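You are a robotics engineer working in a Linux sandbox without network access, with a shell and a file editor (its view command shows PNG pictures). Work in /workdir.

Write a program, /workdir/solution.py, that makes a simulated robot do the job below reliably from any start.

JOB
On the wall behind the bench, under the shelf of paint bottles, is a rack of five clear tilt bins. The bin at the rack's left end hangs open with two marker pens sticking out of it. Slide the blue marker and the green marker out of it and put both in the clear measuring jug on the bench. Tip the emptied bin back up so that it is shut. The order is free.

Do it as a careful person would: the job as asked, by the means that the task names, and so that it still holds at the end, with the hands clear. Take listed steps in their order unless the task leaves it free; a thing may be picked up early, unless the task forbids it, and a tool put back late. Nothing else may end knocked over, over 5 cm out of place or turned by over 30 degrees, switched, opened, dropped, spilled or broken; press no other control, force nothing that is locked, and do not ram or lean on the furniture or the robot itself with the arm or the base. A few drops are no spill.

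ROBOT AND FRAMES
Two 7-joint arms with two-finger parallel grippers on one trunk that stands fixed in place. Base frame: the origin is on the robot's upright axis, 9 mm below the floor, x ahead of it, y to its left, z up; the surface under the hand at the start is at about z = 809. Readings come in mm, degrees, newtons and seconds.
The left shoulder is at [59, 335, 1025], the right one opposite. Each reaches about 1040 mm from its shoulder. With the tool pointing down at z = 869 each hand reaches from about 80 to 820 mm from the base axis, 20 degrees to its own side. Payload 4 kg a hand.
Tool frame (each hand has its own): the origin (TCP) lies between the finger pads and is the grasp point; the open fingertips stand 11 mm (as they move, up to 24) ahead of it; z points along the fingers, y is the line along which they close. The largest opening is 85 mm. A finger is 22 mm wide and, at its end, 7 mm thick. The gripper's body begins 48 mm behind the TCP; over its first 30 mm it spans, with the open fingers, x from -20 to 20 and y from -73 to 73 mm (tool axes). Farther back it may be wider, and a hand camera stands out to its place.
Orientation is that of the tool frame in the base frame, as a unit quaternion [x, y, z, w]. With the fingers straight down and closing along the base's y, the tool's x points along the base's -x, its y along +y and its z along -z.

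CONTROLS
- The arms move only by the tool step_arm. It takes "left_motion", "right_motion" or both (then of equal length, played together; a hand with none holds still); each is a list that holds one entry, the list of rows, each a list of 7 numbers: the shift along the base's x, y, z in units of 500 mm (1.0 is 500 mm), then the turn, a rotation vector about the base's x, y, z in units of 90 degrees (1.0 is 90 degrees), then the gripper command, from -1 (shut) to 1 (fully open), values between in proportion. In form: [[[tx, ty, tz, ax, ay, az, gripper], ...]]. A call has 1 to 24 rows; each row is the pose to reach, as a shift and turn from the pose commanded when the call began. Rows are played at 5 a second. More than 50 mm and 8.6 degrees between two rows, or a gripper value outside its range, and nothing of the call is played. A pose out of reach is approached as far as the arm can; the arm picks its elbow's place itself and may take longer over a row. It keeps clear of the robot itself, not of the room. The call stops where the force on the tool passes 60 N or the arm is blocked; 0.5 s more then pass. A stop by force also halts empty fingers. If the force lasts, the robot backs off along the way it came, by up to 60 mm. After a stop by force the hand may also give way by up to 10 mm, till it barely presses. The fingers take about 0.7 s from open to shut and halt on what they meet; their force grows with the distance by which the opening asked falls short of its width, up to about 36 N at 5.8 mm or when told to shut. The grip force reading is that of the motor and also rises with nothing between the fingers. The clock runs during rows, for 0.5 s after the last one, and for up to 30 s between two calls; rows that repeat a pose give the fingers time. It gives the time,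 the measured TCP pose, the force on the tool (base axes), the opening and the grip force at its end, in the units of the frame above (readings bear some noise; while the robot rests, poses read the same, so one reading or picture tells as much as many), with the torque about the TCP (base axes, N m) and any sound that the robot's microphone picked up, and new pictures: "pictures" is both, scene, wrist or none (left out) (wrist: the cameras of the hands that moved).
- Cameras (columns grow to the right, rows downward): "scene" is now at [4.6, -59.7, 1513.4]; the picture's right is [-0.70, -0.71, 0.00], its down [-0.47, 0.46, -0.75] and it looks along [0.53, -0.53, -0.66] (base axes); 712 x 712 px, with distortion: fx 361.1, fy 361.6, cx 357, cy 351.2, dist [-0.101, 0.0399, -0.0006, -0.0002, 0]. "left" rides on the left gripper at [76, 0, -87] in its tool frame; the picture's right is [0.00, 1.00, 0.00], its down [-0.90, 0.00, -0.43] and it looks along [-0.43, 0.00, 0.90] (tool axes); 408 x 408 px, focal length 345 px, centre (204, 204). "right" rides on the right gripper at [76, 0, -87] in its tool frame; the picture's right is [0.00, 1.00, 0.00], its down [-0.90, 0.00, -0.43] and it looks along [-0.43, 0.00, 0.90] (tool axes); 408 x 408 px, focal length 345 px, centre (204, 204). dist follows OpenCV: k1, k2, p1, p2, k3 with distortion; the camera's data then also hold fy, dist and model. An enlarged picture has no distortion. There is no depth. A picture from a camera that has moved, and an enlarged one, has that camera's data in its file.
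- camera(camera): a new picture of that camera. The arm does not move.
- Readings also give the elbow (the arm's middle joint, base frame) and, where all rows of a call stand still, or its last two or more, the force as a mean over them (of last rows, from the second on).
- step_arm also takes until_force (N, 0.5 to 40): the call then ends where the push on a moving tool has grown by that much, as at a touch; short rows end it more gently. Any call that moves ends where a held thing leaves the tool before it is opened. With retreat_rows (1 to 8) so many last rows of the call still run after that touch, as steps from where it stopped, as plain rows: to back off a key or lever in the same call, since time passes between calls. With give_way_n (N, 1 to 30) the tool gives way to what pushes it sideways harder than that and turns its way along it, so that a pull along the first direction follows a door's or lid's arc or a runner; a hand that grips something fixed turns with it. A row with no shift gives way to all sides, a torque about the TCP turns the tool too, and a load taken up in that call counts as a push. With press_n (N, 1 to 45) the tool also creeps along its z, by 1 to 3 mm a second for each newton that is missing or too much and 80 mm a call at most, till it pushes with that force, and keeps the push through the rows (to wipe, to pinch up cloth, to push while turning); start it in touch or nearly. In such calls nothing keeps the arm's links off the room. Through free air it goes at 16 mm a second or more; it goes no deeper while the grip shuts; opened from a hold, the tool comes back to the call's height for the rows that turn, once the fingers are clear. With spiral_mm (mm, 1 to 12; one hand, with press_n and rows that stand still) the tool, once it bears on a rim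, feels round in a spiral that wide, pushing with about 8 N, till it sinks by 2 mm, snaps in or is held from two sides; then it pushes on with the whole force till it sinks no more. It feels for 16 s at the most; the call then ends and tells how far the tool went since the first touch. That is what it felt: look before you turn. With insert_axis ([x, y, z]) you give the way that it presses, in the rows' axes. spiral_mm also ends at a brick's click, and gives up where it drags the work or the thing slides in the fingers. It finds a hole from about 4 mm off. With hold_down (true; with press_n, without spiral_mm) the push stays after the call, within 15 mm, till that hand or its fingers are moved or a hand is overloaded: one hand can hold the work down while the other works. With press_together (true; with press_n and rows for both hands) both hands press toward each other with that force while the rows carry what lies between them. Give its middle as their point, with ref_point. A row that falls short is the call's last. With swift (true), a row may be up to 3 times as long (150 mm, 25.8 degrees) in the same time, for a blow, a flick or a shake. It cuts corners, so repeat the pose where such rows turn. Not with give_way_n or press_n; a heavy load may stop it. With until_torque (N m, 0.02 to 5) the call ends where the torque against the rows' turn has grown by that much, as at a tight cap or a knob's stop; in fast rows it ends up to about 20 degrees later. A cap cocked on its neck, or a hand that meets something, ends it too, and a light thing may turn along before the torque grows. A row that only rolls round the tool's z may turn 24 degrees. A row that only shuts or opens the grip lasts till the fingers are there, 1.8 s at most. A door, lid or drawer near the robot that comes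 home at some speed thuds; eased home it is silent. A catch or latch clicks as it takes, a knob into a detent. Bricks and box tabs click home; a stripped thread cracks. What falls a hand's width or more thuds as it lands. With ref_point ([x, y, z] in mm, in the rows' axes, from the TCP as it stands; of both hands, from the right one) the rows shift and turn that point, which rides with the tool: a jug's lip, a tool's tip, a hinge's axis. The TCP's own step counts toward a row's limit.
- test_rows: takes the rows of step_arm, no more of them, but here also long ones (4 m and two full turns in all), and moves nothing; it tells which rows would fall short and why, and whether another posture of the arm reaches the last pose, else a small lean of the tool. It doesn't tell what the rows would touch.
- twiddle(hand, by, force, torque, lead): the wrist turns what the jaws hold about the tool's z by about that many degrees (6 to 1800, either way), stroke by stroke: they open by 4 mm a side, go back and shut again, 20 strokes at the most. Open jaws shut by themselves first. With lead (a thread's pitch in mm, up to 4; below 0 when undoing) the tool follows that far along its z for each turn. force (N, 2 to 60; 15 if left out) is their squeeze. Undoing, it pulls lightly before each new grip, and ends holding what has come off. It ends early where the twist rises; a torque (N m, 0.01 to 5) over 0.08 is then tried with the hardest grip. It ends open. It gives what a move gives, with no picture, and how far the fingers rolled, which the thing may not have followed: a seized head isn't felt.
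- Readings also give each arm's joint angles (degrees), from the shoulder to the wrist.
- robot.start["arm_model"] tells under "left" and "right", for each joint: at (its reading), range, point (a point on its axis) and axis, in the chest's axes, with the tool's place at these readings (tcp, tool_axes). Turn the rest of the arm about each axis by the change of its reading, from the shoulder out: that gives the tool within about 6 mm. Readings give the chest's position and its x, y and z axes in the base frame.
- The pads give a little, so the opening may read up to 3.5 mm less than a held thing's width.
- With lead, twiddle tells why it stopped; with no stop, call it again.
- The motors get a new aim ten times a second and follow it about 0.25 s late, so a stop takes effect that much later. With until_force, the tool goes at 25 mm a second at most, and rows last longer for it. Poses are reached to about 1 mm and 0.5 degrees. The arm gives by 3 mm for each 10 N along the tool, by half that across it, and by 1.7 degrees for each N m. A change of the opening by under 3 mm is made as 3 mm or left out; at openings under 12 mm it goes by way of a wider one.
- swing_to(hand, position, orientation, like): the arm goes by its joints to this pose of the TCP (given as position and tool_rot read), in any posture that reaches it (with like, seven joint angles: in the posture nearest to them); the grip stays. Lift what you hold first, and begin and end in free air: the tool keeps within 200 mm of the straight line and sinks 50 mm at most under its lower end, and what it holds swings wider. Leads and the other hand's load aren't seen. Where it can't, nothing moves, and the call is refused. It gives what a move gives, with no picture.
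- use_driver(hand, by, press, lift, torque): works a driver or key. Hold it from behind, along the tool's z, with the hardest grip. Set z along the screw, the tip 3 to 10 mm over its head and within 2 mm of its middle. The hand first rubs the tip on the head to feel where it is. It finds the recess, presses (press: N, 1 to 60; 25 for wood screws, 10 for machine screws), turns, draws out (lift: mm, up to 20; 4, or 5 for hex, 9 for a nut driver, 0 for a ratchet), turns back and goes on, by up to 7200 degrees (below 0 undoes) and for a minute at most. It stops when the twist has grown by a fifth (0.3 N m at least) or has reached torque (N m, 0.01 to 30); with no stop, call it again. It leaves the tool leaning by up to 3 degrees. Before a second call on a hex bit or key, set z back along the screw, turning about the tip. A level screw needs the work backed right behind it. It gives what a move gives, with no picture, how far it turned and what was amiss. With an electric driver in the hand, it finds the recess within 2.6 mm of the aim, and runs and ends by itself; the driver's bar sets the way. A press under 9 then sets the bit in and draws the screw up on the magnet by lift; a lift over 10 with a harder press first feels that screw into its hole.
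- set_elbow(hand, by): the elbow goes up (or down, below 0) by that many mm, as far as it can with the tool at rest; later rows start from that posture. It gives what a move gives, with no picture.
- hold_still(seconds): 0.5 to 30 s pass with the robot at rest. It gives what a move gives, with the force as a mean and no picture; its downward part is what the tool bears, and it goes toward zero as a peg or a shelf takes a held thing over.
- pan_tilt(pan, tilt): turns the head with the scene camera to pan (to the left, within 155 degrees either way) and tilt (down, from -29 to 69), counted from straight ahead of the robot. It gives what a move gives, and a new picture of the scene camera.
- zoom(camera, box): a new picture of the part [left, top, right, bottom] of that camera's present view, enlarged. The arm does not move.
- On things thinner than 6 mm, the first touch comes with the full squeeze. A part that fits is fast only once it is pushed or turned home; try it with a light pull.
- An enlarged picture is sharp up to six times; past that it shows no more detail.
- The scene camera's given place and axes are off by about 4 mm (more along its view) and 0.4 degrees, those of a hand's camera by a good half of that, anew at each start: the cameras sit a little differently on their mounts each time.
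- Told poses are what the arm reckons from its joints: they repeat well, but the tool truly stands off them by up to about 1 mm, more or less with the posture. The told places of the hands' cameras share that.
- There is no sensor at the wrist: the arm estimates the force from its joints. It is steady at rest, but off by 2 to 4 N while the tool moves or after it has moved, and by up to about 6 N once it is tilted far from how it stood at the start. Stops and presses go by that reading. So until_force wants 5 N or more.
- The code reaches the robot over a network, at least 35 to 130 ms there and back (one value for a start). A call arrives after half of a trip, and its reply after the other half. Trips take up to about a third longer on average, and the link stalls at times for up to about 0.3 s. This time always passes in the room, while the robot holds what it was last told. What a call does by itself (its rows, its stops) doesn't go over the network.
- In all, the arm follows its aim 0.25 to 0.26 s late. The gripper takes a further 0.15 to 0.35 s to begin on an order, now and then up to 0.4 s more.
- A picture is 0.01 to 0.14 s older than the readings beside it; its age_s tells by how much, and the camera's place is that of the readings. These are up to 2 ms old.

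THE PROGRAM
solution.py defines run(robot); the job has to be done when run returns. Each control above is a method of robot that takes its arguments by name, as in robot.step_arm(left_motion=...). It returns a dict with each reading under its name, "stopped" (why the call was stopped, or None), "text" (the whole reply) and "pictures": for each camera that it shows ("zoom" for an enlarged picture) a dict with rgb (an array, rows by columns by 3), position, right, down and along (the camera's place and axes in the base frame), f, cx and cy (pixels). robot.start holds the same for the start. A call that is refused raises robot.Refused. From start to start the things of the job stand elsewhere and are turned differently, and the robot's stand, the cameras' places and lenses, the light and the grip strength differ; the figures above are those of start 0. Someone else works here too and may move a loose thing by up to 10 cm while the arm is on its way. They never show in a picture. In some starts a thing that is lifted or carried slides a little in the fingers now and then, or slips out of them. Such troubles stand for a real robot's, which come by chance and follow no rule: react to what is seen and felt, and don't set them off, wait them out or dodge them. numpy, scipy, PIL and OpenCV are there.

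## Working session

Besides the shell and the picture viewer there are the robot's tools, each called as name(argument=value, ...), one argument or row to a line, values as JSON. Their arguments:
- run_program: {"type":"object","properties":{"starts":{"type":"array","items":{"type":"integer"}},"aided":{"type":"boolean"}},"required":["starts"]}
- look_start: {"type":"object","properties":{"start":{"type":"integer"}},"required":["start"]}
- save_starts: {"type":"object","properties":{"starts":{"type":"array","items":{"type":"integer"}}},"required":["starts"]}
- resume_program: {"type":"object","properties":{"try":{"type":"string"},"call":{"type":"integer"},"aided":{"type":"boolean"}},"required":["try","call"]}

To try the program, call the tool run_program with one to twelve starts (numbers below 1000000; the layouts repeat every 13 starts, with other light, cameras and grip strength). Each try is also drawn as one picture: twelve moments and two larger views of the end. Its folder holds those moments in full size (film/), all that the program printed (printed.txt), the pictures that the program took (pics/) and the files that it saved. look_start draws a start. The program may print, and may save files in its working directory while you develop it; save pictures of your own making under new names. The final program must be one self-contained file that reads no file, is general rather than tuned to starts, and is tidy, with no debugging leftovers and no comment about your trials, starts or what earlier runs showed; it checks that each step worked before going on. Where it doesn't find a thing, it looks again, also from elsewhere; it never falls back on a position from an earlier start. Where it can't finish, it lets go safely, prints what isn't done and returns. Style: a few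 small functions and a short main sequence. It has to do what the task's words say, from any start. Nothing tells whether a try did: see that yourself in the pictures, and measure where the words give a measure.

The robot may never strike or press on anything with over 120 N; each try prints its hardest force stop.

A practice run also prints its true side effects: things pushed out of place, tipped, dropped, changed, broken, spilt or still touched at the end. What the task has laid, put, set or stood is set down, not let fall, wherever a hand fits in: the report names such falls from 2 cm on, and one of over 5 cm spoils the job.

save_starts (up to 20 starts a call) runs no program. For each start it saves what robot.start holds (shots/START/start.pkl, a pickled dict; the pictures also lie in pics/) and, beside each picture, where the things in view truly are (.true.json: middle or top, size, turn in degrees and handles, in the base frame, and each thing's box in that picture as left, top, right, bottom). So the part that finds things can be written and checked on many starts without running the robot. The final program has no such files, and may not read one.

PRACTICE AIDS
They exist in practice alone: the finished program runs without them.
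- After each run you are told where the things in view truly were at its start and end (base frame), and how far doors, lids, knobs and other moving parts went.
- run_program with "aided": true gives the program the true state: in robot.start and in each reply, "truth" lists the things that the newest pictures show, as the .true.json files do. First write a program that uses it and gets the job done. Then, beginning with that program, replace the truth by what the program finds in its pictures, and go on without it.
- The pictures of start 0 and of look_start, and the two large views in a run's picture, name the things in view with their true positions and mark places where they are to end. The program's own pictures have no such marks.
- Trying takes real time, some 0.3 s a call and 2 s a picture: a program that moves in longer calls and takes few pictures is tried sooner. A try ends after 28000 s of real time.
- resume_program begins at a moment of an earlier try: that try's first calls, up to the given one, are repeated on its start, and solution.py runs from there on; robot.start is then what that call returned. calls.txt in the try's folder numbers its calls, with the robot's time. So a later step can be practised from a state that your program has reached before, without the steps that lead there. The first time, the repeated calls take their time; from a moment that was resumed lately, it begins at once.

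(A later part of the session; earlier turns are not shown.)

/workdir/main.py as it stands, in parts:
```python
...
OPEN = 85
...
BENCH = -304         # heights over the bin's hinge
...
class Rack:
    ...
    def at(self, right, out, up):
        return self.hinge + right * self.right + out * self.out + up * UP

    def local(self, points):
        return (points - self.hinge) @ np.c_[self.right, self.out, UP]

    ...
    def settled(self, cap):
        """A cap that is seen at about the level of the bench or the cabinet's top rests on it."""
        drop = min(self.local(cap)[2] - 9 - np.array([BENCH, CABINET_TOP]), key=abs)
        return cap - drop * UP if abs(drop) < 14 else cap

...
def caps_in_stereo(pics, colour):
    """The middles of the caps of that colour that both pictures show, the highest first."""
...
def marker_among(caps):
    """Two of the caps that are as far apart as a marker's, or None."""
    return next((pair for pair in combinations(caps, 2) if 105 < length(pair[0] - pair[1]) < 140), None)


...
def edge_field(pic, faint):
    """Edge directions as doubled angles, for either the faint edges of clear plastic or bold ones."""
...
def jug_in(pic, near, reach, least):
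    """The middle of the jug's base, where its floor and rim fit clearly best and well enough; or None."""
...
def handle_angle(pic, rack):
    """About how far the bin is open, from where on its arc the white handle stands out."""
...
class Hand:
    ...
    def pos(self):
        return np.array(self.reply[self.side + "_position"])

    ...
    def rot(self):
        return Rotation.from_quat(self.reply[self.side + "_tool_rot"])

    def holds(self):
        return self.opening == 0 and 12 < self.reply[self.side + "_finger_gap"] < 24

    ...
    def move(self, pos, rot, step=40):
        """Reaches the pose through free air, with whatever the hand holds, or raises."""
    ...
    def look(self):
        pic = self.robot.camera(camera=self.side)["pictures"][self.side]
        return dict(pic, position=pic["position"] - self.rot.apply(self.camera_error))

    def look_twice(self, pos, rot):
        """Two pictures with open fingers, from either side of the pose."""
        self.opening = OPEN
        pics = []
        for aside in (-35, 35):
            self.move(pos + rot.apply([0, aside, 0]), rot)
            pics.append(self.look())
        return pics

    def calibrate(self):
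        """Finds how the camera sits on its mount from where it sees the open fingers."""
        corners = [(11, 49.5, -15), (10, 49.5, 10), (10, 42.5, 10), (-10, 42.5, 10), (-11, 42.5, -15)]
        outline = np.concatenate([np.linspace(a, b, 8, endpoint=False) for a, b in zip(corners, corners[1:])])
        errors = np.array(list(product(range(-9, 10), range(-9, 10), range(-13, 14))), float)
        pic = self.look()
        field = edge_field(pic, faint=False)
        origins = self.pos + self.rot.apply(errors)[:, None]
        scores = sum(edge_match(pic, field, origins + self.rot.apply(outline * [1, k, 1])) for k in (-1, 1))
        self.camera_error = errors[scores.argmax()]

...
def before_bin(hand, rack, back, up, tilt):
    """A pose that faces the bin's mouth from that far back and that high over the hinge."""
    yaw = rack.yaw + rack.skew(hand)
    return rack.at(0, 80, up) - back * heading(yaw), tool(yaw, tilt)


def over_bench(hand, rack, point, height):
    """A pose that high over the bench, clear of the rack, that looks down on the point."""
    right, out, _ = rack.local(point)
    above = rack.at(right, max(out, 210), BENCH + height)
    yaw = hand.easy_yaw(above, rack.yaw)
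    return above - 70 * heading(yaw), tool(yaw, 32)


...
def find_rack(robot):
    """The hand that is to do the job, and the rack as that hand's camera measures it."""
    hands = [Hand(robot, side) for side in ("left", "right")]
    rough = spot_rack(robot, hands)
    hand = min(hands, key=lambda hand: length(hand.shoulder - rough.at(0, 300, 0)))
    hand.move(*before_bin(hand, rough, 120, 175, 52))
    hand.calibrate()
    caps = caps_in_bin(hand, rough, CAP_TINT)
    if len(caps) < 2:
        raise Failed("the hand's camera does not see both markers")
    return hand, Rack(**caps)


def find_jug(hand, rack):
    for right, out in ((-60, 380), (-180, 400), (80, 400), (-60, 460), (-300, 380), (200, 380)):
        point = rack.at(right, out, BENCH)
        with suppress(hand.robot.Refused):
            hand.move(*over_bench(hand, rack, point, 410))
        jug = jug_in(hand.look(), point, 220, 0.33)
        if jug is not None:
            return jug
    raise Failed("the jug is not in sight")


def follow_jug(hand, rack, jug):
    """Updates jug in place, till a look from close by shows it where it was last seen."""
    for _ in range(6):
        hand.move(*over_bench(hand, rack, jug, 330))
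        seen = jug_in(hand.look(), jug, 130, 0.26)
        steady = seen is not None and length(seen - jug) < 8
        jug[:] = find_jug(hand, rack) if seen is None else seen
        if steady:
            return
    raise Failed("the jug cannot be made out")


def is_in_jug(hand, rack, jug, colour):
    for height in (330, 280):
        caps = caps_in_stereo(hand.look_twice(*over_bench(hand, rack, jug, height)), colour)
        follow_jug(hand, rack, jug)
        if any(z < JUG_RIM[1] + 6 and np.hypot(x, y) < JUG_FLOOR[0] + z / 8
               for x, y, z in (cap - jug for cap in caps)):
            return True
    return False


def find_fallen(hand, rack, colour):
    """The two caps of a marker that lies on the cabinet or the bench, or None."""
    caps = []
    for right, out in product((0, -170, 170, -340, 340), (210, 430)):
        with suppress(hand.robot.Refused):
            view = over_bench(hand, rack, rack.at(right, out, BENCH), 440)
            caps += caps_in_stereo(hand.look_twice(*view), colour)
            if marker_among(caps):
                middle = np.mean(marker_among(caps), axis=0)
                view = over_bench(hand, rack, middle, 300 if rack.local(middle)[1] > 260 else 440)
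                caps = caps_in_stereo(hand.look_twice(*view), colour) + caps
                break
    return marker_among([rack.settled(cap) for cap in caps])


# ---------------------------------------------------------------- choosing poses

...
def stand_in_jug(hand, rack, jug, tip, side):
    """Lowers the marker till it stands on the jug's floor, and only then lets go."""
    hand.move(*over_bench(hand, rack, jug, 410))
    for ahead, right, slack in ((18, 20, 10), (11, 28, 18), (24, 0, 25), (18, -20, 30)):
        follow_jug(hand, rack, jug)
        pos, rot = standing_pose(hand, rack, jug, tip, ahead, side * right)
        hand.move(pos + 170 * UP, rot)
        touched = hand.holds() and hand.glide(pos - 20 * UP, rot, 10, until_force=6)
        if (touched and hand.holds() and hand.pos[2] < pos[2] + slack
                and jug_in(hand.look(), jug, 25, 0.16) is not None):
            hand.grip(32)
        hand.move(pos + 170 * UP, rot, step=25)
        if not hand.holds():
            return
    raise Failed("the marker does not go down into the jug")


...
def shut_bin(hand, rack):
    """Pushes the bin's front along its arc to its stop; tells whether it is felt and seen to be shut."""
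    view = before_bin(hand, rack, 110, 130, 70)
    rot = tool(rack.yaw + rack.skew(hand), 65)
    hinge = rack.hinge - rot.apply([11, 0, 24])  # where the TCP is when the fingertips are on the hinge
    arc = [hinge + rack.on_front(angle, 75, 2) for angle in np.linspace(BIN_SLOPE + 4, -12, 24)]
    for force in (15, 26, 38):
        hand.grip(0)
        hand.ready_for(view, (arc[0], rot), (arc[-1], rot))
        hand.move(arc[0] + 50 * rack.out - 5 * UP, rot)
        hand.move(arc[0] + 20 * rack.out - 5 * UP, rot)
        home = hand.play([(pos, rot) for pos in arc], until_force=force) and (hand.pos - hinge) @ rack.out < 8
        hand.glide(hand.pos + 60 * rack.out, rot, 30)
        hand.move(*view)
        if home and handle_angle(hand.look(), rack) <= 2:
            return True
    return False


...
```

View /workdir/tmp/m.png

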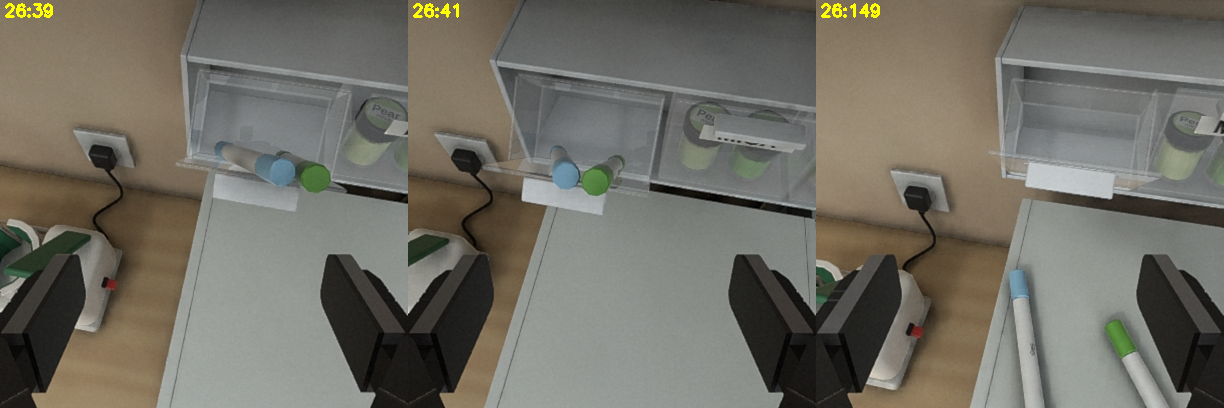

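```bash
cd /workdir && python3 - <<'E'
s=open('main.py').read()
def rep(a,b):
    global s
    assert s.count(a)==1,a
    s=s.replace(a,b)
rep('''    def look_twice(self, pos, rot):
        """Two pictures with open fingers, from either side of the pose."""
        self.opening = OPEN
        pics = []
        for aside in (-35, 35):
            self.move(pos + rot.apply([0, aside, 0]), rot)
            pics.append(self.look())
        return pics

    def calibrate(self):
        """Finds how the camera sits on its mount from where it sees the open fingers."""
''','''    def look_from(self, pos, rot):
        """A picture from the pose, or from as near to it as the arm comes."""
        with suppress(self.robot.Refused):
            self.move(pos, rot)
        return self.look()

    def look_twice(self, pos, rot):
        """Two pictures with open fingers, from either side of the pose."""
        self.opening = OPEN
        return [self.look_from(pos + rot.apply([0, aside, 0]), rot) for aside in (-35, 35)]

    def calibrate(self, pic):
        """Finds how the camera sits on its mount from where it sees the open fingers."""
''')
rep('''        pic = self.look()
        field = edge_field(pic, faint=False)''','''        field = edge_field(pic, faint=False)''')
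rep('''    hand.move(*before_bin(hand, rough, 120, 175, 52))
    hand.calibrate()
''','''    hand.calibrate(hand.look_from(*before_bin(hand, rough, 120, 175, 52)))
''')
rep('''        with suppress(hand.robot.Refused):
            hand.move(*over_bench(hand, rack, point, 410))
        jug = jug_in(hand.look(), point, 220, 0.33)
''','''        jug = jug_in(hand.look_from(*over_bench(hand, rack, point, 410)), point, 220, 0.33)
''')
rep('''        hand.move(*over_bench(hand, rack, jug, 330))
        seen = jug_in(hand.look(), jug, 130, 0.26)
''','''        seen = jug_in(hand.look_from(*over_bench(hand, rack, jug, 330)), jug, 130, 0.26)
''')
a=s.index("def find_fallen"); b=s.index("# ---------------------------------------------------------------- choosing poses")
s=s[:a]+'''def find_fallen(hand, rack, colour):
    """The two caps of a marker that lies on the cabinet or the bench, or None."""
    caps = []
    for right, out in product((0, -170, 170, -340, 340), (210, 430)):
        view = over_bench(hand, rack, rack.at(right, out, BENCH), 440)
        caps += caps_in_stereo(hand.look_twice(*view), colour)
        if marker_among(caps):
            middle = np.mean(marker_among(caps), axis=0)
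            view = over_bench(hand, rack, middle, 300 if rack.local(middle)[1] > 260 else 440)
            caps = caps_in_stereo(hand.look_twice(*view), colour) + caps
            return marker_among([rack.settled(cap) for cap in caps])
    return None


'''+s[b:]
rep('''def is_in_jug(hand''','''def jug_has_gone(hand, jug):
    """Whether the jug is missing from under the lowered hand. Only a camera that looks down can tell."""
    pic = hand.look()
    return pic["along"][2] < -0.9 and jug_in(pic, jug, 25, 0.16) is None


def is_in_jug(hand''')
rep('''        if (touched and hand.holds() and hand.pos[2] < pos[2] + slack
                and jug_in(hand.look(), jug, 25, 0.16) is not None):
''','''        if touched and hand.holds() and hand.pos[2] < pos[2] + slack and not jug_has_gone(hand, jug):
''')
rep('''        hand.move(*view)
        if home and handle_angle(hand.look(), rack) <= 2:
''','''        if handle_angle(hand.look_from(*view), rack) <= 2 and home:
''')
open('main.py','w').write(s)
E
cat main.py wrap.py > solution.py; python3 -c "import solution"
```

```text
(no output)
```

run_program(
  starts=[44,45,46,47,48,49,50,51,52,53,54,55],
)

```text
start 44: the program ran to its end; ended at 104 s after 67 calls; force stops 0; side effects: none; picture: runs/019_start44/film.png
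truly, at the start (base frame, mm): marker pen middle [607.0, -709.0, 1165.0], turned -43.0 degrees; measuring jug middle [261.0, -442.0, 869.0], turned -29.0 degrees; marker pen middle [573.0, -746.0, 1165.0], turned -43.0 degrees; first confetti bin middle [616.0, -751.0, 1144.0], turned to 38.0 degrees (shut 0.0, open 38.0); drying cabinet start key middle [247.0, -800.0, 896.0], slid to -0.0 (shut 0.0, open 4.0); drying cabinet door middle [368.0, -662.0, 917.0], turned to 0.0 degrees (shut 0.0, open 115.0); wet watercolor card middle [157.0, -557.0, 797.0], turned -133.0 degrees; drying cabinet middle [446.0, -782.0, 916.0], turned -133.0 degrees; filled resin mold middle [-41.0, -770.0, 802.0], turned -44.0 degrees; first flock bin middle [467.0, -954.0, 1138.0], turned to -0.0 degrees (shut 0.0, open 38.0); flock jar middle [490.0, -942.0, 1129.0], turned -140.0 degrees; flock jar middle [456.0, -978.0, 1129.0], turned -154.0 degrees; first mica bin middle [552.0, -862.0, 1138.0], turned to -0.0 degrees (shut 0.0, open 38.0); mica jar middle [541.0, -887.0, 1129.0], turned -136.0 degrees; first sand bin middle [382.0, -1046.0, 1138.0], turned to -0.0 degrees (shut 0.0, open 38.0); sand jar middle [405.0, -1033.0, 1129.0], turned -135.0 degrees
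truly, at the end (base frame, mm): marker pen middle [262.0, -433.0, 867.0], turned -98.0 degrees; measuring jug middle [261.0, -442.0, 869.0], turned -29.0 degrees; marker pen middle [235.0, -423.0, 868.0], turned -151.0 degrees; first confetti bin middle [637.0, -771.0, 1138.0], turned to -0.0 degrees (shut 0.0, open 38.0); glitter jar middle [636.0, -767.0, 1381.0], turned -148.0 degrees; first mica bin middle [552.0, -862.0, 1138.0], turned to -0.0 degrees (shut 0.0, open 38.0); mica jar middle [575.0, -850.0, 1129.0], turned -150.0 degrees; glitter jar middle [593.0, -812.0, 1381.0], turned -153.0 degrees; mica jar middle [541.0, -887.0, 1129.0], turned -136.0 degrees; glitter jar middle [552.0, -860.0, 1381.0], turned -144.0 degrees; acrylic paint bottle middle [709.0, -690.0, 1406.0], turned -132.0 degrees; acrylic paint bottle middle [739.0, -656.0, 1406.0], turned -121.0 degrees; glitter jar middle [509.0, -904.0, 1381.0], turned -137.0 degrees; flock jar middle [490.0, -942.0, 1129.0], turned -140.0 degrees; drying cabinet door middle [368.0, -662.0, 917.0], turned to 0.0 degrees (shut 0.0, open 115.0); acrylic paint bottle middle [771.0, -622.0, 1406.0], turned -138.0 degrees
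truly, parts that move: first confetti bin turns from 0 (shut) to 38 (open) degrees: 38 at the start, -0 to 38 on the way, -0 at the end; drying cabinet start key slides from 0 (shut) to 4 (open) mm: -0 at the start, -0 to -0 on the way, -0 at the end; drying cabinet door turns from 0 (shut) to 115 (open) degrees: 0 at the start, 0 to 0 on the way, 0 at the end; first flock bin turns from 0 (shut) to 38 (open) degrees: -0 at the start, -0 to -0 on the way, -0 at the end; first mica bin turns from 0 (shut) to 38 (open) degrees: -0 at the start, -0 to -0 on the way, -0 at the end; first sand bin turns from 0 (shut) to 38 (open) degrees: -0 at the start, -0 to -0 on the way, -0 at the end; mug press clamp lever turns from 0 (shut) to 50 (open) degrees: 0 at the start, 0 to 0 on the way, 0 at the end; mug press power switch turns from 0 (shut) to 40 (open) degrees: -0 at the start, -0 to -0 on the way, -0 at the end

start 45: the program ran to its end; ended at 113 s after 68 calls; force stops 0; side effects: none; picture: runs/019_start45/film.png
truly, at the start (base frame, mm): marker pen middle [879.0, 92.0, 1169.0], turned -4.0 degrees; measuring jug middle [525.0, 117.0, 873.0], turned 85.0 degrees; marker pen middle [876.0, 43.0, 1169.0], turned -4.0 degrees; first confetti bin middle [913.0, 65.0, 1148.0], turned to 38.0 degrees (shut 0.0, open 38.0); wrapped mug blank middle [467.0, 434.0, 848.0], turned -94.0 degrees; filled resin mold middle [417.0, -365.0, 806.0], turned -4.0 degrees; misprinted card middle [456.0, 264.0, 801.0], turned -94.0 degrees; filled resin mold middle [410.0, -464.0, 806.0], turned -10.0 degrees; drying cabinet start key middle [658.0, -206.0, 900.0], slid to -0.0 (shut 0.0, open 4.0); misprinted card middle [474.0, 564.0, 801.0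], turned -94.0 degrees; wet watercolor card middle [435.0, -75.0, 801.0], turned -93.0 degrees; battery pack middle [502.0, -610.0, 831.0], turned -84.0 degrees
truly, at the end (base frame, mm): marker pen middle [514.0, 112.0, 873.0], turned -21.0 degrees; measuring jug middle [525.0, 117.0, 873.0], turned 85.0 degrees; marker pen middle [520.0, 92.0, 870.0], turned 62.0 degrees; first confetti bin middle [941.0, 64.0, 1142.0], turned to -0.0 degrees (shut 0.0, open 38.0); glitter jar middle [939.0, 66.0, 1385.0], turned -108.0 degrees; first mica bin middle [934.0, -61.0, 1142.0], turned to -0.0 degrees (shut 0.0, open 38.0); mica jar middle [944.0, -37.0, 1133.0], turned -110.0 degrees; glitter jar middle [934.0, 4.0, 1385.0], turned -114.0 degrees; mica jar middle [941.0, -87.0, 1133.0], turned -96.0 degrees; glitter jar middle [932.0, -60.0, 1385.0], turned -105.0 degrees; acrylic paint bottle middle [946.0, 172.0, 1410.0], turned -93.0 degrees; acrylic paint bottle middle [948.0, 217.0, 1410.0], turned -82.0 degrees; glitter jar middle [927.0, -120.0, 1385.0], turned -98.0 degrees; flock jar middle [936.0, -162.0, 1133.0], turned -101.0 degrees; drying cabinet door middle [665.0, -23.0, 921.0], turned to 0.0 degrees (shut 0.0, open 115.0); acrylic paint bottle middle [951.0, 263.0, 1410.0], turned -99.0 degrees
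truly, parts that move: first confetti bin turns from 0 (shut) to 38 (open) degrees: 38 at the start, -0 to 38 on the way, -0 at the end; drying cabinet start key slides from 0 (shut) to 4 (open) mm: -0 at the start, -0 to -0 on the way, -0 at the end; first mica bin turns from 0 (shut) to 38 (open) degrees: -0 at the start, -0 to -0 on the way, -0 at the end; first flock bin turns from 0 (shut) to 38 (open) degrees: -0 at the start, -0 to -0 on the way, -0 at the end; drying cabinet door turns from 0 (shut) to 115 (open) degrees: 0 at the start, 0 to 0 on the way, 0 at the end; mug press clamp lever turns from 0 (shut) to 50 (open) degrees: 0 at the start, 0 to 0 on the way, 0 at the end; mug press power switch turns from 0 (shut) to 40 (open) degrees: -0 at the start, -0 to -0 on the way, -0 at the end

start 46: the program ran to its end; ended at 118 s after 69 calls; force stops 0; side effects: none; picture: runs/019_start46/film.png
truly, at the start (base frame, mm): marker pen middle [848.0, -445.0, 1169.0], turned -39.0 degrees; measuring jug middle [718.0, -155.0, 873.0], turned 63.0 degrees; marker pen middle [817.0, -484.0, 1169.0], turned -39.0 degrees; first confetti bin middle [860.0, -487.0, 1149.0], turned to 38.0 degrees (shut 0.0, open 38.0); drying cabinet door middle [607.0, -414.0, 921.0], turned to 0.0 degrees (shut 0.0, open 115.0); wet watercolor card middle [389.0, -322.0, 801.0], turned -129.0 degrees; drying cabinet start key middle [495.0, -559.0, 901.0], slid to -0.0 (shut 0.0, open 4.0); filled resin mold middle [206.0, -547.0, 807.0], turned -40.0 degrees; drying cabinet middle [693.0, -528.0, 921.0], turned -129.0 degrees
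truly, at the end (base frame, mm): marker pen middle [708.0, -175.0, 867.0], turned -12.0 degrees; measuring jug middle [718.0, -155.0, 873.0], turned 63.0 degrees; marker pen middle [718.0, -199.0, 877.0], turned -33.0 degrees; first confetti bin middle [882.0, -505.0, 1143.0], turned to -0.0 degrees (shut 0.0, open 38.0); first mica bin middle [803.0, -602.0, 1143.0], turned to -0.0 degrees (shut 0.0, open 38.0); mica jar middle [825.0, -588.0, 1133.0], turned -146.0 degrees; glitter jar middle [881.0, -502.0, 1386.0], turned -144.0 degrees; glitter jar middle [841.0, -549.0, 1386.0], turned -150.0 degrees; mica jar middle [794.0, -627.0, 1133.0], turned -132.0 degrees; glitter jar middle [803.0, -600.0, 1386.0], turned -141.0 degrees; acrylic paint bottle middle [949.0, -420.0, 1411.0], turned -129.0 degrees; glitter jar middle [763.0, -646.0, 1386.0], turned -134.0 degrees; acrylic paint bottle middle [977.0, -384.0, 1411.0], turned -117.0 degrees; flock jar middle [746.0, -685.0, 1133.0], turned -137.0 degrees; first flock bin middle [724.0, -699.0, 1143.0], turned to -0.0 degrees (shut 0.0, open 38.0); drying cabinet door middle [607.0, -414.0, 921.0], turned to 0.0 degrees (shut 0.0, open 115.0)
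truly, parts that move: first confetti bin turns from 0 (shut) to 38 (open) degrees: 38 at the start, -0 to 38 on the way, -0 at the end; drying cabinet door turns from 0 (shut) to 115 (open) degrees: 0 at the start, 0 to 0 on the way, 0 at the end; drying cabinet start key slides from 0 (shut) to 4 (open) mm: -0 at the start, -0 to -0 on the way, -0 at the end; resin lamp start key slides from 0 (shut) to 4 (open) mm: -0 at the start, -0 to -0 on the way, -0 at the end; first chalk bin turns from 0 (shut) to 38 (open) degrees: -0 at the start, -0 to -0 on the way, -0 at the end; first mica bin turns from 0 (shut) to 38 (open) degrees: -0 at the start, -0 to -0 on the way, -0 at the end; first flock bin turns from 0 (shut) to 38 (open) degrees: -0 at the start, -0 to -0 on the way, -0 at the end; mug press clamp lever turns from 0 (shut) to 50 (open) degrees: 0 at the start, 0 to 0 on the way, 0 at the end

start 47: the program ran to its end; ended at 102 s after 67 calls; force stops 0; side effects: none; picture: runs/019_start47/film.png
truly, at the start (base frame, mm): marker pen middle [535.0, 789.0, 1164.0], turned 47.0 degrees; measuring jug middle [297.0, 483.0, 868.0], turned 161.0 degrees; marker pen middle [571.0, 755.0, 1164.0], turned 47.0 degrees; first confetti bin middle [578.0, 798.0, 1143.0], turned to 38.0 degrees (shut 0.0, open 38.0); wrapped mug blank middle [9.0, 690.0, 843.0], turned -43.0 degrees; mug press clamp lever middle [353.0, 887.0, 970.0], turned to 0.0 degrees (shut 0.0, open 50.0); misprinted card middle [133.0, 573.0, 796.0], turned -43.0 degrees; drying cabinet door middle [487.0, 551.0, 916.0], turned to 0.0 degrees (shut 0.0, open 115.0); mug press power switch middle [382.0, 853.0, 852.0], turned to -0.0 degrees (shut 0.0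, open 40.0); mug press middle [295.0, 935.0, 855.0], turned -43.0 degrees; staple strip middle [569.0, -489.0, 799.0], turned -143.0 degrees; misprinted card middle [-86.0, 778.0, 796.0], turned -43.0 degrees; mug press heater jaw middle [233.0, 993.0, 857.0], slid to -0.0 (shut 0.0, open 5.0); booklet pages middle [452.0, -613.0, 796.0], turned -135.0 degrees
truly, at the end (base frame, mm): marker pen middle [311.0, 472.0, 865.0], turned 70.0 degrees; measuring jug middle [298.0, 481.0, 868.0], turned 157.0 degrees; marker pen middle [332.0, 474.0, 867.0], turned 98.0 degrees; first confetti bin middle [597.0, 818.0, 1137.0], turned to -0.0 degrees (shut 0.0, open 38.0); glitter jar middle [594.0, 818.0, 1380.0], turned -58.0 degrees; first mica bin middle [688.0, 733.0, 1137.0], turned to -0.0 degrees (shut 0.0, open 38.0); mica jar middle [676.0, 757.0, 1128.0], turned -60.0 degrees; glitter jar middle [638.0, 774.0, 1380.0], turned -63.0 degrees; mica jar middle [712.0, 722.0, 1128.0], turned -46.0 degrees; glitter jar middle [686.0, 733.0, 1380.0], turned -55.0 degrees; acrylic paint bottle middle [516.0, 891.0, 1405.0], turned -42.0 degrees; acrylic paint bottle middle [483.0, 921.0, 1405.0], turned -31.0 degrees; glitter jar middle [730.0, 690.0, 1380.0], turned -48.0 degrees; flock jar middle [767.0, 671.0, 1128.0], turned -51.0 degrees; drying cabinet door middle [487.0, 551.0, 916.0], turned to 0.0 degrees (shut 0.0, open 115.0); acrylic paint bottle middle [450.0, 953.0, 1405.0], turned -49.0 degrees
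truly, parts that move: first confetti bin turns from 0 (shut) to 38 (open) degrees: 38 at the start, -0 to 38 on the way, -0 at the end; mug press clamp lever turns from 0 (shut) to 50 (open) degrees: 0 at the start, 0 to 0 on the way, 0 at the end; drying cabinet door turns from 0 (shut) to 115 (open) degrees: 0 at the start, 0 to 0 on the way, 0 at the end; mug press power switch turns from 0 (shut) to 40 (open) degrees: -0 at the start, -0 to -0 on the way, -0 at the end; mug press heater jaw slides from 0 (shut) to 5 (open) mm: -0 at the start, -0 to -0 on the way, -0 at the end; first mica bin turns from 0 (shut) to 38 (open) degrees: -0 at the start, -0 to -0 on the way, -0 at the end; first flock bin turns from 0 (shut) to 38 (open) degrees: -0 at the start, -0 to -0 on the way, -0 at the end; drying cabinet start key slides from 0 (shut) to 4 (open) mm: -0 at the start, -0 to -0 on the way, -0 at the end

start 48: the program ran to its end; ended at 134 s after 84 calls; force stops 0; side effects: none; picture: runs/019_start48/film.png
truly, at the start (base frame, mm): marker pen middle [771.0, 46.0, 1163.0], turned -7.0 degrees; measuring jug middle [484.0, 230.0, 867.0], turned 101.0 degrees; marker pen middle [765.0, -4.0, 1163.0], turned -7.0 degrees; first confetti bin middle [804.0, 17.0, 1143.0], turned to 38.0 degrees (shut 0.0, open 38.0); drying cabinet start key middle [535.0, -241.0, 895.0], slid to -0.0 (shut 0.0, open 4.0); wrapped mug blank middle [378.0, 409.0, 843.0], turned -97.0 degrees; filled resin mold middle [285.0, -386.0, 801.0], turned -7.0 degrees; misprinted card middle [358.0, 240.0, 795.0], turned -97.0 degrees; filled resin mold middle [273.0, -485.0, 801.0], turned -13.0 degrees; resin lamp start key middle [628.0, -506.0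, 888.0], slid to -0.0 (shut 0.0, open 4.0); misprinted card middle [392.0, 538.0, 795.0], turned -97.0 degrees; drying cabinet door middle [551.0, -58.0, 915.0], turned to 0.0 degrees (shut 0.0, open 115.0); mug press clamp lever middle [741.0, 251.0, 970.0], turned to 0.0 degrees (shut 0.0, open 50.0); wet watercolor card middle [318.0, -98.0, 795.0], turned -97.0 degrees; drying cabinet middle [685.0, -108.0, 915.0], turned -97.0 degrees; first sand bin middle [788.0, -359.0, 1137.0], turned to -0.0 degrees (shut 0.0, open 38.0)
truly, at the end (base frame, mm): marker pen middle [483.0, 217.0, 864.0], turned -65.0 degrees; measuring jug middle [484.0, 230.0, 867.0], turned 101.0 degrees; marker pen middle [480.0, 196.0, 867.0], turned -2.0 degrees; first confetti bin middle [832.0, 14.0, 1137.0], turned to -0.0 degrees (shut 0.0, open 38.0); glitter jar middle [830.0, 16.0, 1380.0], turned -112.0 degrees; glitter jar middle [821.0, -46.0, 1380.0], turned -117.0 degrees; mica jar middle [829.0, -87.0, 1127.0], turned -113.0 degrees; first mica bin middle [817.0, -111.0, 1137.0], turned to -0.0 degrees (shut 0.0, open 38.0); glitter jar middle [816.0, -109.0, 1380.0], turned -108.0 degrees; mica jar middle [823.0, -136.0, 1127.0], turned -99.0 degrees; acrylic paint bottle middle [842.0, 122.0, 1405.0], turned -96.0 degrees; acrylic paint bottle middle [846.0, 166.0, 1405.0], turned -85.0 degrees; glitter jar middle [808.0, -169.0, 1380.0], turned -101.0 degrees; acrylic paint bottle middle [852.0, 212.0, 1405.0], turned -102.0 degrees; flock jar middle [815.0, -211.0, 1127.0], turned -104.0 degrees; drying cabinet door middle [551.0, -58.0, 915.0], turned to 0.0 degrees (shut 0.0, open 115.0)
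truly, parts that move: first confetti bin turns from 0 (shut) to 38 (open) degrees: 38 at the start, -0 to 38 on the way, -0 at the end; drying cabinet start key slides from 0 (shut) to 4 (open) mm: -0 at the start, -0 to -0 on the way, -0 at the end; resin lamp start key slides from 0 (shut) to 4 (open) mm: -0 at the start, -0 to -0 on the way, -0 at the end; drying cabinet door turns from 0 (shut) to 115 (open) degrees: 0 at the start, 0 to 0 on the way, 0 at the end; mug press clamp lever turns from 0 (shut) to 50 (open) degrees: 0 at the start, 0 to 0 on the way, 0 at the end; first sand bin turns from 0 (shut) to 38 (open) degrees: -0 at the start, -0 to -0 on the way, -0 at the end; resin lamp tray slides from 0 (shut) to 105 (open) mm: 0 at the start, 0 to 0 on the way, 0 at the end; first mica bin turns from 0 (shut) to 38 (open) degrees: -0 at the start, -0 to -0 on the way, -0 at the end
Not done: the bin is not shut.

start 49: the program ran to its end; ended at 140 s after 84 calls; force stops 0; side effects: none; picture: runs/019_start49/film.png
truly, at the start (base frame, mm): marker pen middle [881.0, -93.0, 1169.0], turned 0.0 degrees; measuring jug middle [561.0, -150.0, 873.0], turned -169.0 degrees; marker pen middle [882.0, -143.0, 1169.0], turned 0.0 degrees; first confetti bin middle [917.0, -118.0, 1148.0], turned to 38.0 degrees (shut 0.0, open 38.0); wrapped mug blank middle [447.0, 219.0, 848.0], turned -90.0 degrees; misprinted card middle [446.0, 349.0, 801.0], turned -90.0 degrees; wet watercolor card middle [449.0, -291.0, 801.0], turned -90.0 degrees; drying cabinet door middle [675.0, -223.0, 921.0], turned to 0.0 degrees (shut 0.0, open 115.0); coaster blank middle [445.0, 529.0, 802.0], turned -2.0 degrees; drying cabinet start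 key middle [682.0, -406.0, 900.0], slid to -0.0 (shut 0.0, open 4.0); filled resin mold middle [451.0, -581.0, 806.0], turned 0.0 degrees; heat press heat dial middle [730.0, 451.0, 898.0], turned to 0.0 degrees (shut 0.0, open 180.0); misprinted card middle [447.0, 49.0, 801.0], turned -90.0 degrees
truly, at the end (base frame, mm): marker pen middle [568.0, -141.0, 869.0], turned 23.0 degrees; measuring jug middle [561.0, -150.0, 873.0], turned -169.0 degrees; marker pen middle [566.0, -166.0, 876.0], turned -6.0 degrees; first confetti bin middle [945.0, -118.0, 1142.0], turned to -0.0 degrees (shut 0.0, open 38.0); glitter jar middle [943.0, -116.0, 1385.0], turned -105.0 degrees; first mica bin middle [946.0, -243.0, 1142.0], turned to -0.0 degrees (shut 0.0, open 38.0); mica jar middle [955.0, -218.0, 1133.0], turned -106.0 degrees; glitter jar middle [942.0, -178.0, 1385.0], turned -110.0 degrees; mica jar middle [955.0, -268.0, 1133.0], turned -93.0 degrees; glitter jar middle [945.0, -241.0, 1385.0], turned -101.0 degrees; acrylic paint bottle middle [943.0, -9.0, 1410.0], turned -89.0 degrees; acrylic paint bottle middle [942.0, 35.0, 1410.0], turned -78.0 degrees; glitter jar middle [944.0, -302.0, 1385.0], turned -94.0 degrees; flock jar middle [956.0, -343.0, 1133.0], turned -97.0 degrees; drying cabinet door middle [675.0, -223.0, 921.0], turned to 0.0 degrees (shut 0.0, open 115.0); acrylic paint bottle middle [942.0, 82.0, 1410.0], turned -95.0 degrees
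truly, parts that move: first confetti bin turns from 0 (shut) to 38 (open) degrees: 38 at the start, -0 to 38 on the way, -0 at the end; drying cabinet door turns from 0 (shut) to 115 (open) degrees: 0 at the start, 0 to 0 on the way, 0 at the end; drying cabinet start key slides from 0 (shut) to 4 (open) mm: -0 at the start, -0 to -0 on the way, -0 at the end; heat press heat dial turns from 0 (shut) to 180 (open) degrees: 0 at the start, 0 to 0 on the way, 0 at the end; first mica bin turns from 0 (shut) to 38 (open) degrees: -0 at the start, -0 to -0 on the way, -0 at the end; first flock bin turns from 0 (shut) to 38 (open) degrees: -0 at the start, -0 to -0 on the way, -0 at the end; mug press clamp lever turns from 0 (shut) to 50 (open) degrees: 0 at the start, 0 to 0 on the way, 0 at the end; mug press power switch turns from 0 (shut) to 40 (open) degrees: -0 at the start, -0 to -0 on the way, -0 at the end

start 50: the program ran to its end; ended at 116 s after 68 calls; force stops 0; side effects: none; picture: runs/019_start50/film.png
truly, at the start (base frame, mm): marker pen middle [859.0, -41.0, 1161.0], turned 2.0 degrees; measuring jug middle [536.0, -57.0, 865.0], turned 106.0 degrees; marker pen middle [860.0, -91.0, 1161.0], turned 2.0 degrees; first confetti bin middle [895.0, -65.0, 1140.0], turned to 38.0 degrees (shut 0.0, open 38.0); wrapped mug blank middle [417.0, 260.0, 840.0], turned -88.0 degrees; misprinted card middle [412.0, 390.0, 793.0], turned -88.0 degrees; wet watercolor card middle [432.0, -249.0, 793.0], turned -88.0 degrees; drying cabinet start key middle [667.0, -359.0, 892.0], slid to -0.0 (shut 0.0, open 4.0); drying cabinet door middle [656.0, -176.0, 913.0], turned to 0.0 degrees (shut 0.0, open 115.0); filled resin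 mold middle [440.0, -539.0, 798.0], turned 1.0 degrees; coaster blank middle [407.0, 570.0, 794.0], turned -1.0 degrees; misprinted card middle [421.0, 90.0, 793.0], turned -88.0 degrees; heat press heat dial middle [694.0, 499.0, 890.0], turned to 0.0 degrees (shut 0.0, open 180.0)
truly, at the end (base frame, mm): marker pen middle [534.0, -68.0, 861.0], turned -39.0 degrees; measuring jug middle [536.0, -57.0, 865.0], turned 106.0 degrees; marker pen middle [530.0, -93.0, 868.0], turned -40.0 degrees; first confetti bin middle [923.0, -64.0, 1134.0], turned to -0.0 degrees (shut 0.0, open 38.0); glitter jar middle [921.0, -62.0, 1377.0], turned -103.0 degrees; first mica bin middle [927.0, -189.0, 1134.0], turned to -0.0 degrees (shut 0.0, open 38.0); mica jar middle [935.0, -164.0, 1125.0], turned -105.0 degrees; glitter jar middle [921.0, -125.0, 1377.0], turned -109.0 degrees; mica jar middle [937.0, -214.0, 1125.0], turned -91.0 degrees; glitter jar middle [926.0, -188.0, 1377.0], turned -100.0 degrees; acrylic paint bottle middle [918.0, 44.0, 1402.0], turned -88.0 degrees; acrylic paint bottle middle [916.0, 89.0, 1402.0], turned -76.0 degrees; glitter jar middle [926.0, -249.0, 1377.0], turned -93.0 degrees; flock jar middle [939.0, -289.0, 1125.0], turned -96.0 degrees; drying cabinet door middle [656.0, -176.0, 913.0], turned to 0.0 degrees (shut 0.0, open 115.0); acrylic paint bottle middle [915.0, 135.0, 1402.0], turned -94.0 degrees
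truly, parts that move: first confetti bin turns from 0 (shut) to 38 (open) degrees: 38 at the start, -0 to 38 on the way, -0 at the end; drying cabinet start key slides from 0 (shut) to 4 (open) mm: -0 at the start, -0 to -0 on the way, -0 at the end; drying cabinet door turns from 0 (shut) to 115 (open) degrees: 0 at the start, 0 to 0 on the way, 0 at the end; heat press heat dial turns from 0 (shut) to 180 (open) degrees: 0 at the start, 0 to 0 on the way, 0 at the end; first mica bin turns from 0 (shut) to 38 (open) degrees: -0 at the start, -0 to -0 on the way, -0 at the end; first flock bin turns from 0 (shut) to 38 (open) degrees: -0 at the start, -0 to -0 on the way, -0 at the end; mug press clamp lever turns from 0 (shut) to 50 (open) degrees: 0 at the start, 0 to 0 on the way, 0 at the end; mug press power switch turns from 0 (shut) to 40 (open) degrees: -0 at the start, -0 to -0 on the way, -0 at the end

start 51: the program ran to its end; ended at 96 s after 67 calls; force stops 0; side effects: none; picture: runs/019_start51/film.png
truly, at the start (base frame, mm): marker pen middle [690.0, -654.0, 1163.0], turned -7.0 degrees; measuring jug middle [406.0, -463.0, 867.0], turned -118.0 degrees; marker pen middle [684.0, -704.0, 1163.0], turned -7.0 degrees; first confetti bin middle [722.0, -683.0, 1142.0], turned to 38.0 degrees (shut 0.0, open 38.0); heat press top platen middle [637.0, 72.0, 898.0], turned to -0.8 degrees (shut 0.0, open 62.0); heat press middle [680.0, 19.0, 859.0], turned -97.0 degrees; heat press power switch middle [694.0, -86.0, 889.0], turned to -0.0 degrees (shut 0.0, open 40.0); wet watercolor card middle [237.0, -798.0, 795.0], turned -97.0 degrees; heat press plug middle [881.0, -128.0, 925.0], turned -97.0 degrees; heat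 press heat dial middle [606.0, -96.0, 892.0], turned to 0.0 degrees (shut 0.0, open 180.0); drying cabinet door middle [469.0, -758.0, 915.0], turned to 0.0 degrees (shut 0.0, open 115.0); misprinted card middle [276.0, -460.0, 795.0], turned -97.0 degrees; heat press cord middle [821.0, -114.0, 818.0]
truly, at the end (base frame, mm): marker pen middle [405.0, -445.0, 864.0], turned 30.0 degrees; measuring jug middle [406.0, -463.0, 867.0], turned -118.0 degrees; marker pen middle [406.0, -468.0, 869.0], turned 28.0 degrees; first confetti bin middle [750.0, -687.0, 1136.0], turned to -0.0 degrees (shut 0.0, open 38.0); glitter jar middle [748.0, -684.0, 1379.0], turned -112.0 degrees; mica jar middle [748.0, -787.0, 1127.0], turned -113.0 degrees; first mica bin middle [736.0, -811.0, 1136.0], turned to -0.0 degrees (shut 0.0, open 38.0); glitter jar middle [739.0, -746.0, 1379.0], turned -117.0 degrees; heat press top platen middle [637.0, 72.0, 898.0], turned to -0.8 degrees (shut 0.0, open 62.0); mica jar middle [742.0, -837.0, 1127.0], turned -100.0 degrees; glitter jar middle [735.0, -809.0, 1379.0], turned -108.0 degrees; acrylic paint bottle middle [761.0, -578.0, 1404.0], turned -96.0 degrees; acrylic paint bottle middle [765.0, -534.0, 1404.0], turned -85.0 degrees; glitter jar middle [726.0, -870.0, 1379.0], turned -101.0 degrees; heat press middle [680.0, 19.0, 859.0], turned -97.0 degrees; flock jar middle [733.0, -911.0, 1127.0], turned -104.0 degrees
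truly, parts that move: first confetti bin turns from 0 (shut) to 38 (open) degrees: 38 at the start, -0 to 38 on the way, -0 at the end; heat press top platen turns from 0 (shut) to 62 (open) degrees: -0.8 at the start, -0.8 to -0.8 on the way, -0.8 at the end; heat press power switch turns from 0 (shut) to 40 (open) degrees: -0 at the start, -0 to -0 on the way, -0 at the end; heat press heat dial turns from 0 (shut) to 180 (open) degrees: 0 at the start, 0 to 0 on the way, 0 at the end; drying cabinet door turns from 0 (shut) to 115 (open) degrees: 0 at the start, 0 to 0 on the way, 0 at the end; drying cabinet start key slides from 0 (shut) to 4 (open) mm: -0 at the start, -0 to -0 on the way, -0 at the end; first mica bin turns from 0 (shut) to 38 (open) degrees: -0 at the start, -0 to -0 on the way, -0 at the end; first flock bin turns from 0 (shut) to 38 (open) degrees: -0 at the start, -0 to -0 on the way, -0 at the end

start 52: the program ran to its end; ended at 99 s after 67 calls; force stops 0; side effects: none; picture: runs/019_start52/film.png
truly, at the start (base frame, mm): measuring jug middle [396.0, -517.0, 882.0], turned -103.0 degrees; heat press top platen middle [658.0, 157.0, 913.0], turned to -0.8 degrees (shut 0.0, open 62.0); wrapped mug blank middle [327.0, -215.0, 857.0], turned -95.0 degrees; misprinted card middle [312.0, -384.0, 810.0], turned -95.0 degrees; coaster blank middle [368.0, 244.0, 811.0], turned -4.0 degrees; mug press clamp lever middle [695.0, -363.0, 984.0], turned to 0.0 degrees (shut 0.0, open 50.0); heat press heat dial middle [631.0, -11.0, 907.0], turned to 0.0 degrees (shut 0.0, open 180.0); coaster blank middle [355.0, 94.0, 811.0], turned -8.0 degrees; heat press middle [702.0, 106.0, 874.0], turned -95.0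 degrees; heat press power switch middle [719.0, 1.0, 904.0], turned to -0.0 degrees (shut 0.0, open 40.0); misprinted card middle [339.0, -85.0, 810.0], turned -95.0 degrees; mug press power switch middle [686.0, -407.0, 866.0], turned to -0.0 degrees (shut 0.0, open 40.0); mug press middle [697.0, -288.0, 869.0], turned -95.0 degrees; drying cabinet door middle [513.0, -676.0, 930.0], turned to 0.0 degrees (shut 0.0, open 115.0); mug press heater jaw middle [704.0, -204.0, 871.0], slid to -0.0 (shut 0.0, open 5.0)
truly, at the end (base frame, mm): marker pen middle [392.0, -497.0, 879.0], turned 22.0 degrees; measuring jug middle [396.0, -517.0, 882.0], turned -103.0 degrees; marker pen middle [390.0, -522.0, 884.0], turned 10.0 degrees; first confetti bin middle [792.0, -597.0, 1151.0], turned to -0.0 degrees (shut 0.0, open 38.0); glitter jar middle [790.0, -595.0, 1394.0], turned -110.0 degrees; mica jar middle [792.0, -698.0, 1142.0], turned -112.0 degrees; first mica bin middle [781.0, -722.0, 1151.0], turned to -0.0 degrees (shut 0.0, open 38.0); glitter jar middle [782.0, -657.0, 1394.0], turned -115.0 degrees; heat press top platen middle [658.0, 157.0, 913.0], turned to -0.8 degrees (shut 0.0, open 62.0); mica jar middle [787.0, -748.0, 1142.0], turned -98.0 degrees; glitter jar middle [779.0, -720.0, 1394.0], turned -107.0 degrees; acrylic paint bottle middle [799.0, -489.0, 1419.0], turned -94.0 degrees; acrylic paint bottle middle [802.0, -444.0, 1419.0], turned -83.0 degrees; glitter jar middle [773.0, -781.0, 1394.0], turned -99.0 degrees; flock jar middle [781.0, -822.0, 1142.0], turned -103.0 degrees; drying cabinet door middle [513.0, -676.0, 930.0], turned to 0.0 degrees (shut 0.0, open 115.0)
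truly, parts that move: heat press top platen turns from 0 (shut) to 62 (open) degrees: -0.8 at the start, -0.8 to -0.8 on the way, -0.8 at the end; mug press clamp lever turns from 0 (shut) to 50 (open) degrees: 0 at the start, 0 to 0 on the way, 0 at the end; heat press heat dial turns from 0 (shut) to 180 (open) degrees: 0 at the start, 0 to 0 on the way, 0 at the end; heat press power switch turns from 0 (shut) to 40 (open) degrees: -0 at the start, -0 to -0 on the way, -0 at the end; mug press power switch turns from 0 (shut) to 40 (open) degrees: -0 at the start, -0 to -0 on the way, -0 at the end; drying cabinet door turns from 0 (shut) to 115 (open) degrees: 0 at the start, 0 to 0 on the way, 0 at the end; mug press heater jaw slides from 0 (shut) to 5 (open) mm: -0 at the start, -0 to -0 on the way, -0 at the end; first confetti bin turns from 0 (shut) to 38 (open) degrees: 38 at the start, -0 to 38 on the way, -0 at the end

start 53: the program ran to its end; ended at 107 s after 67 calls; force stops 0; side effects: none; picture: runs/019_start53/film.png
truly, at the start (base frame, mm): marker pen middle [704.0, 270.0, 1166.0], turned 6.0 degrees; measuring jug middle [344.0, 193.0, 870.0], turned -18.0 degrees; marker pen middle [709.0, 220.0, 1166.0], turned 6.0 degrees; first confetti bin middle [742.0, 249.0, 1145.0], turned to 38.0 degrees (shut 0.0, open 38.0); mug press clamp lever middle [630.0, 464.0, 972.0], turned to 0.0 degrees (shut 0.0, open 50.0); filled resin mold middle [333.0, -356.0, 803.0], turned 0.0 degrees; drying cabinet door middle [511.0, 121.0, 918.0], turned to 0.0 degrees (shut 0.0, open 115.0); filled resin mold middle [322.0, -257.0, 803.0], turned 5.0 degrees; battery pack middle [447.0, -485.0, 828.0], turned -74.0 degrees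; misprinted card middle [258.0, 370.0, 798.0], turned -84.0 degrees; wrapped mug blank middle [241.0, 539.0, 845.0], turned -84.0 degrees; mug press power switch middle [630.0, 419.0, 854.0], turned to -0.0 degrees (shut 0.0, open 40.0); resin lamp start key middle [684.0, -300.0, 891.0], slid to -0.0 (shut 0.0, open 4.0); drying cabinet start key middle [535.0, -61.0, 897.0], slid to -0.0 (shut 0.0, open 4.0); mug press middle [618.0, 538.0, 857.0], turned -84.0 degrees; resin lamp tray middle [680.0, -260.0, 821.0], slid to 0.0 (shut 0.0, open 105.0)
truly, at the end (base frame, mm): marker pen middle [323.0, 197.0, 866.0], turned 58.0 degrees; measuring jug middle [344.0, 193.0, 870.0], turned -18.0 degrees; marker pen middle [334.0, 176.0, 873.0], turned 35.0 degrees; first confetti bin middle [770.0, 252.0, 1139.0], turned to -0.0 degrees (shut 0.0, open 38.0); glitter jar middle [767.0, 254.0, 1382.0], turned -99.0 degrees; first mica bin middle [783.0, 127.0, 1139.0], turned to -0.0 degrees (shut 0.0, open 38.0); mica jar middle [789.0, 153.0, 1130.0], turned -101.0 degrees; glitter jar middle [772.0, 191.0, 1382.0], turned -104.0 degrees; mica jar middle [794.0, 103.0, 1130.0], turned -87.0 degrees; glitter jar middle [781.0, 129.0, 1382.0], turned -96.0 degrees; acrylic paint bottle middle [757.0, 360.0, 1407.0], turned -83.0 degrees; acrylic paint bottle middle [751.0, 404.0, 1407.0], turned -72.0 degrees; glitter jar middle [786.0, 68.0, 1382.0], turned -88.0 degrees; filled resin mold middle [333.0, -356.0, 803.0], turned 0.0 degrees; flock jar middle [802.0, 29.0, 1130.0], turned -92.0 degrees; drying cabinet door middle [511.0, 121.0, 918.0], turned to 0.0 degrees (shut 0.0, open 115.0)
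truly, parts that move: first confetti bin turns from 0 (shut) to 38 (open) degrees: 38 at the start, -0 to 38 on the way, -0 at the end; mug press clamp lever turns from 0 (shut) to 50 (open) degrees: 0 at the start, 0 to 0 on the way, 0 at the end; drying cabinet door turns from 0 (shut) to 115 (open) degrees: 0 at the start, 0 to 0 on the way, 0 at the end; mug press power switch turns from 0 (shut) to 40 (open) degrees: -0 at the start, -0 to -0 on the way, -0 at the end; resin lamp start key slides from 0 (shut) to 4 (open) mm: -0 at the start, -0 to -0 on the way, -0 at the end; drying cabinet start key slides from 0 (shut) to 4 (open) mm: -0 at the start, -0 to -0 on the way, -0 at the end; resin lamp tray slides from 0 (shut) to 105 (open) mm: 0 at the start, 0 to 0 on the way, 0 at the end; heat press heat dial turns from 0 (shut) to 180 (open) degrees: 0 at the start, 0 to 0 on the way, 0 at the end

start 54: the program ran to its end; ended at 113 s after 68 calls; force stops 0; side effects: none; picture: runs/019_start54/film.png
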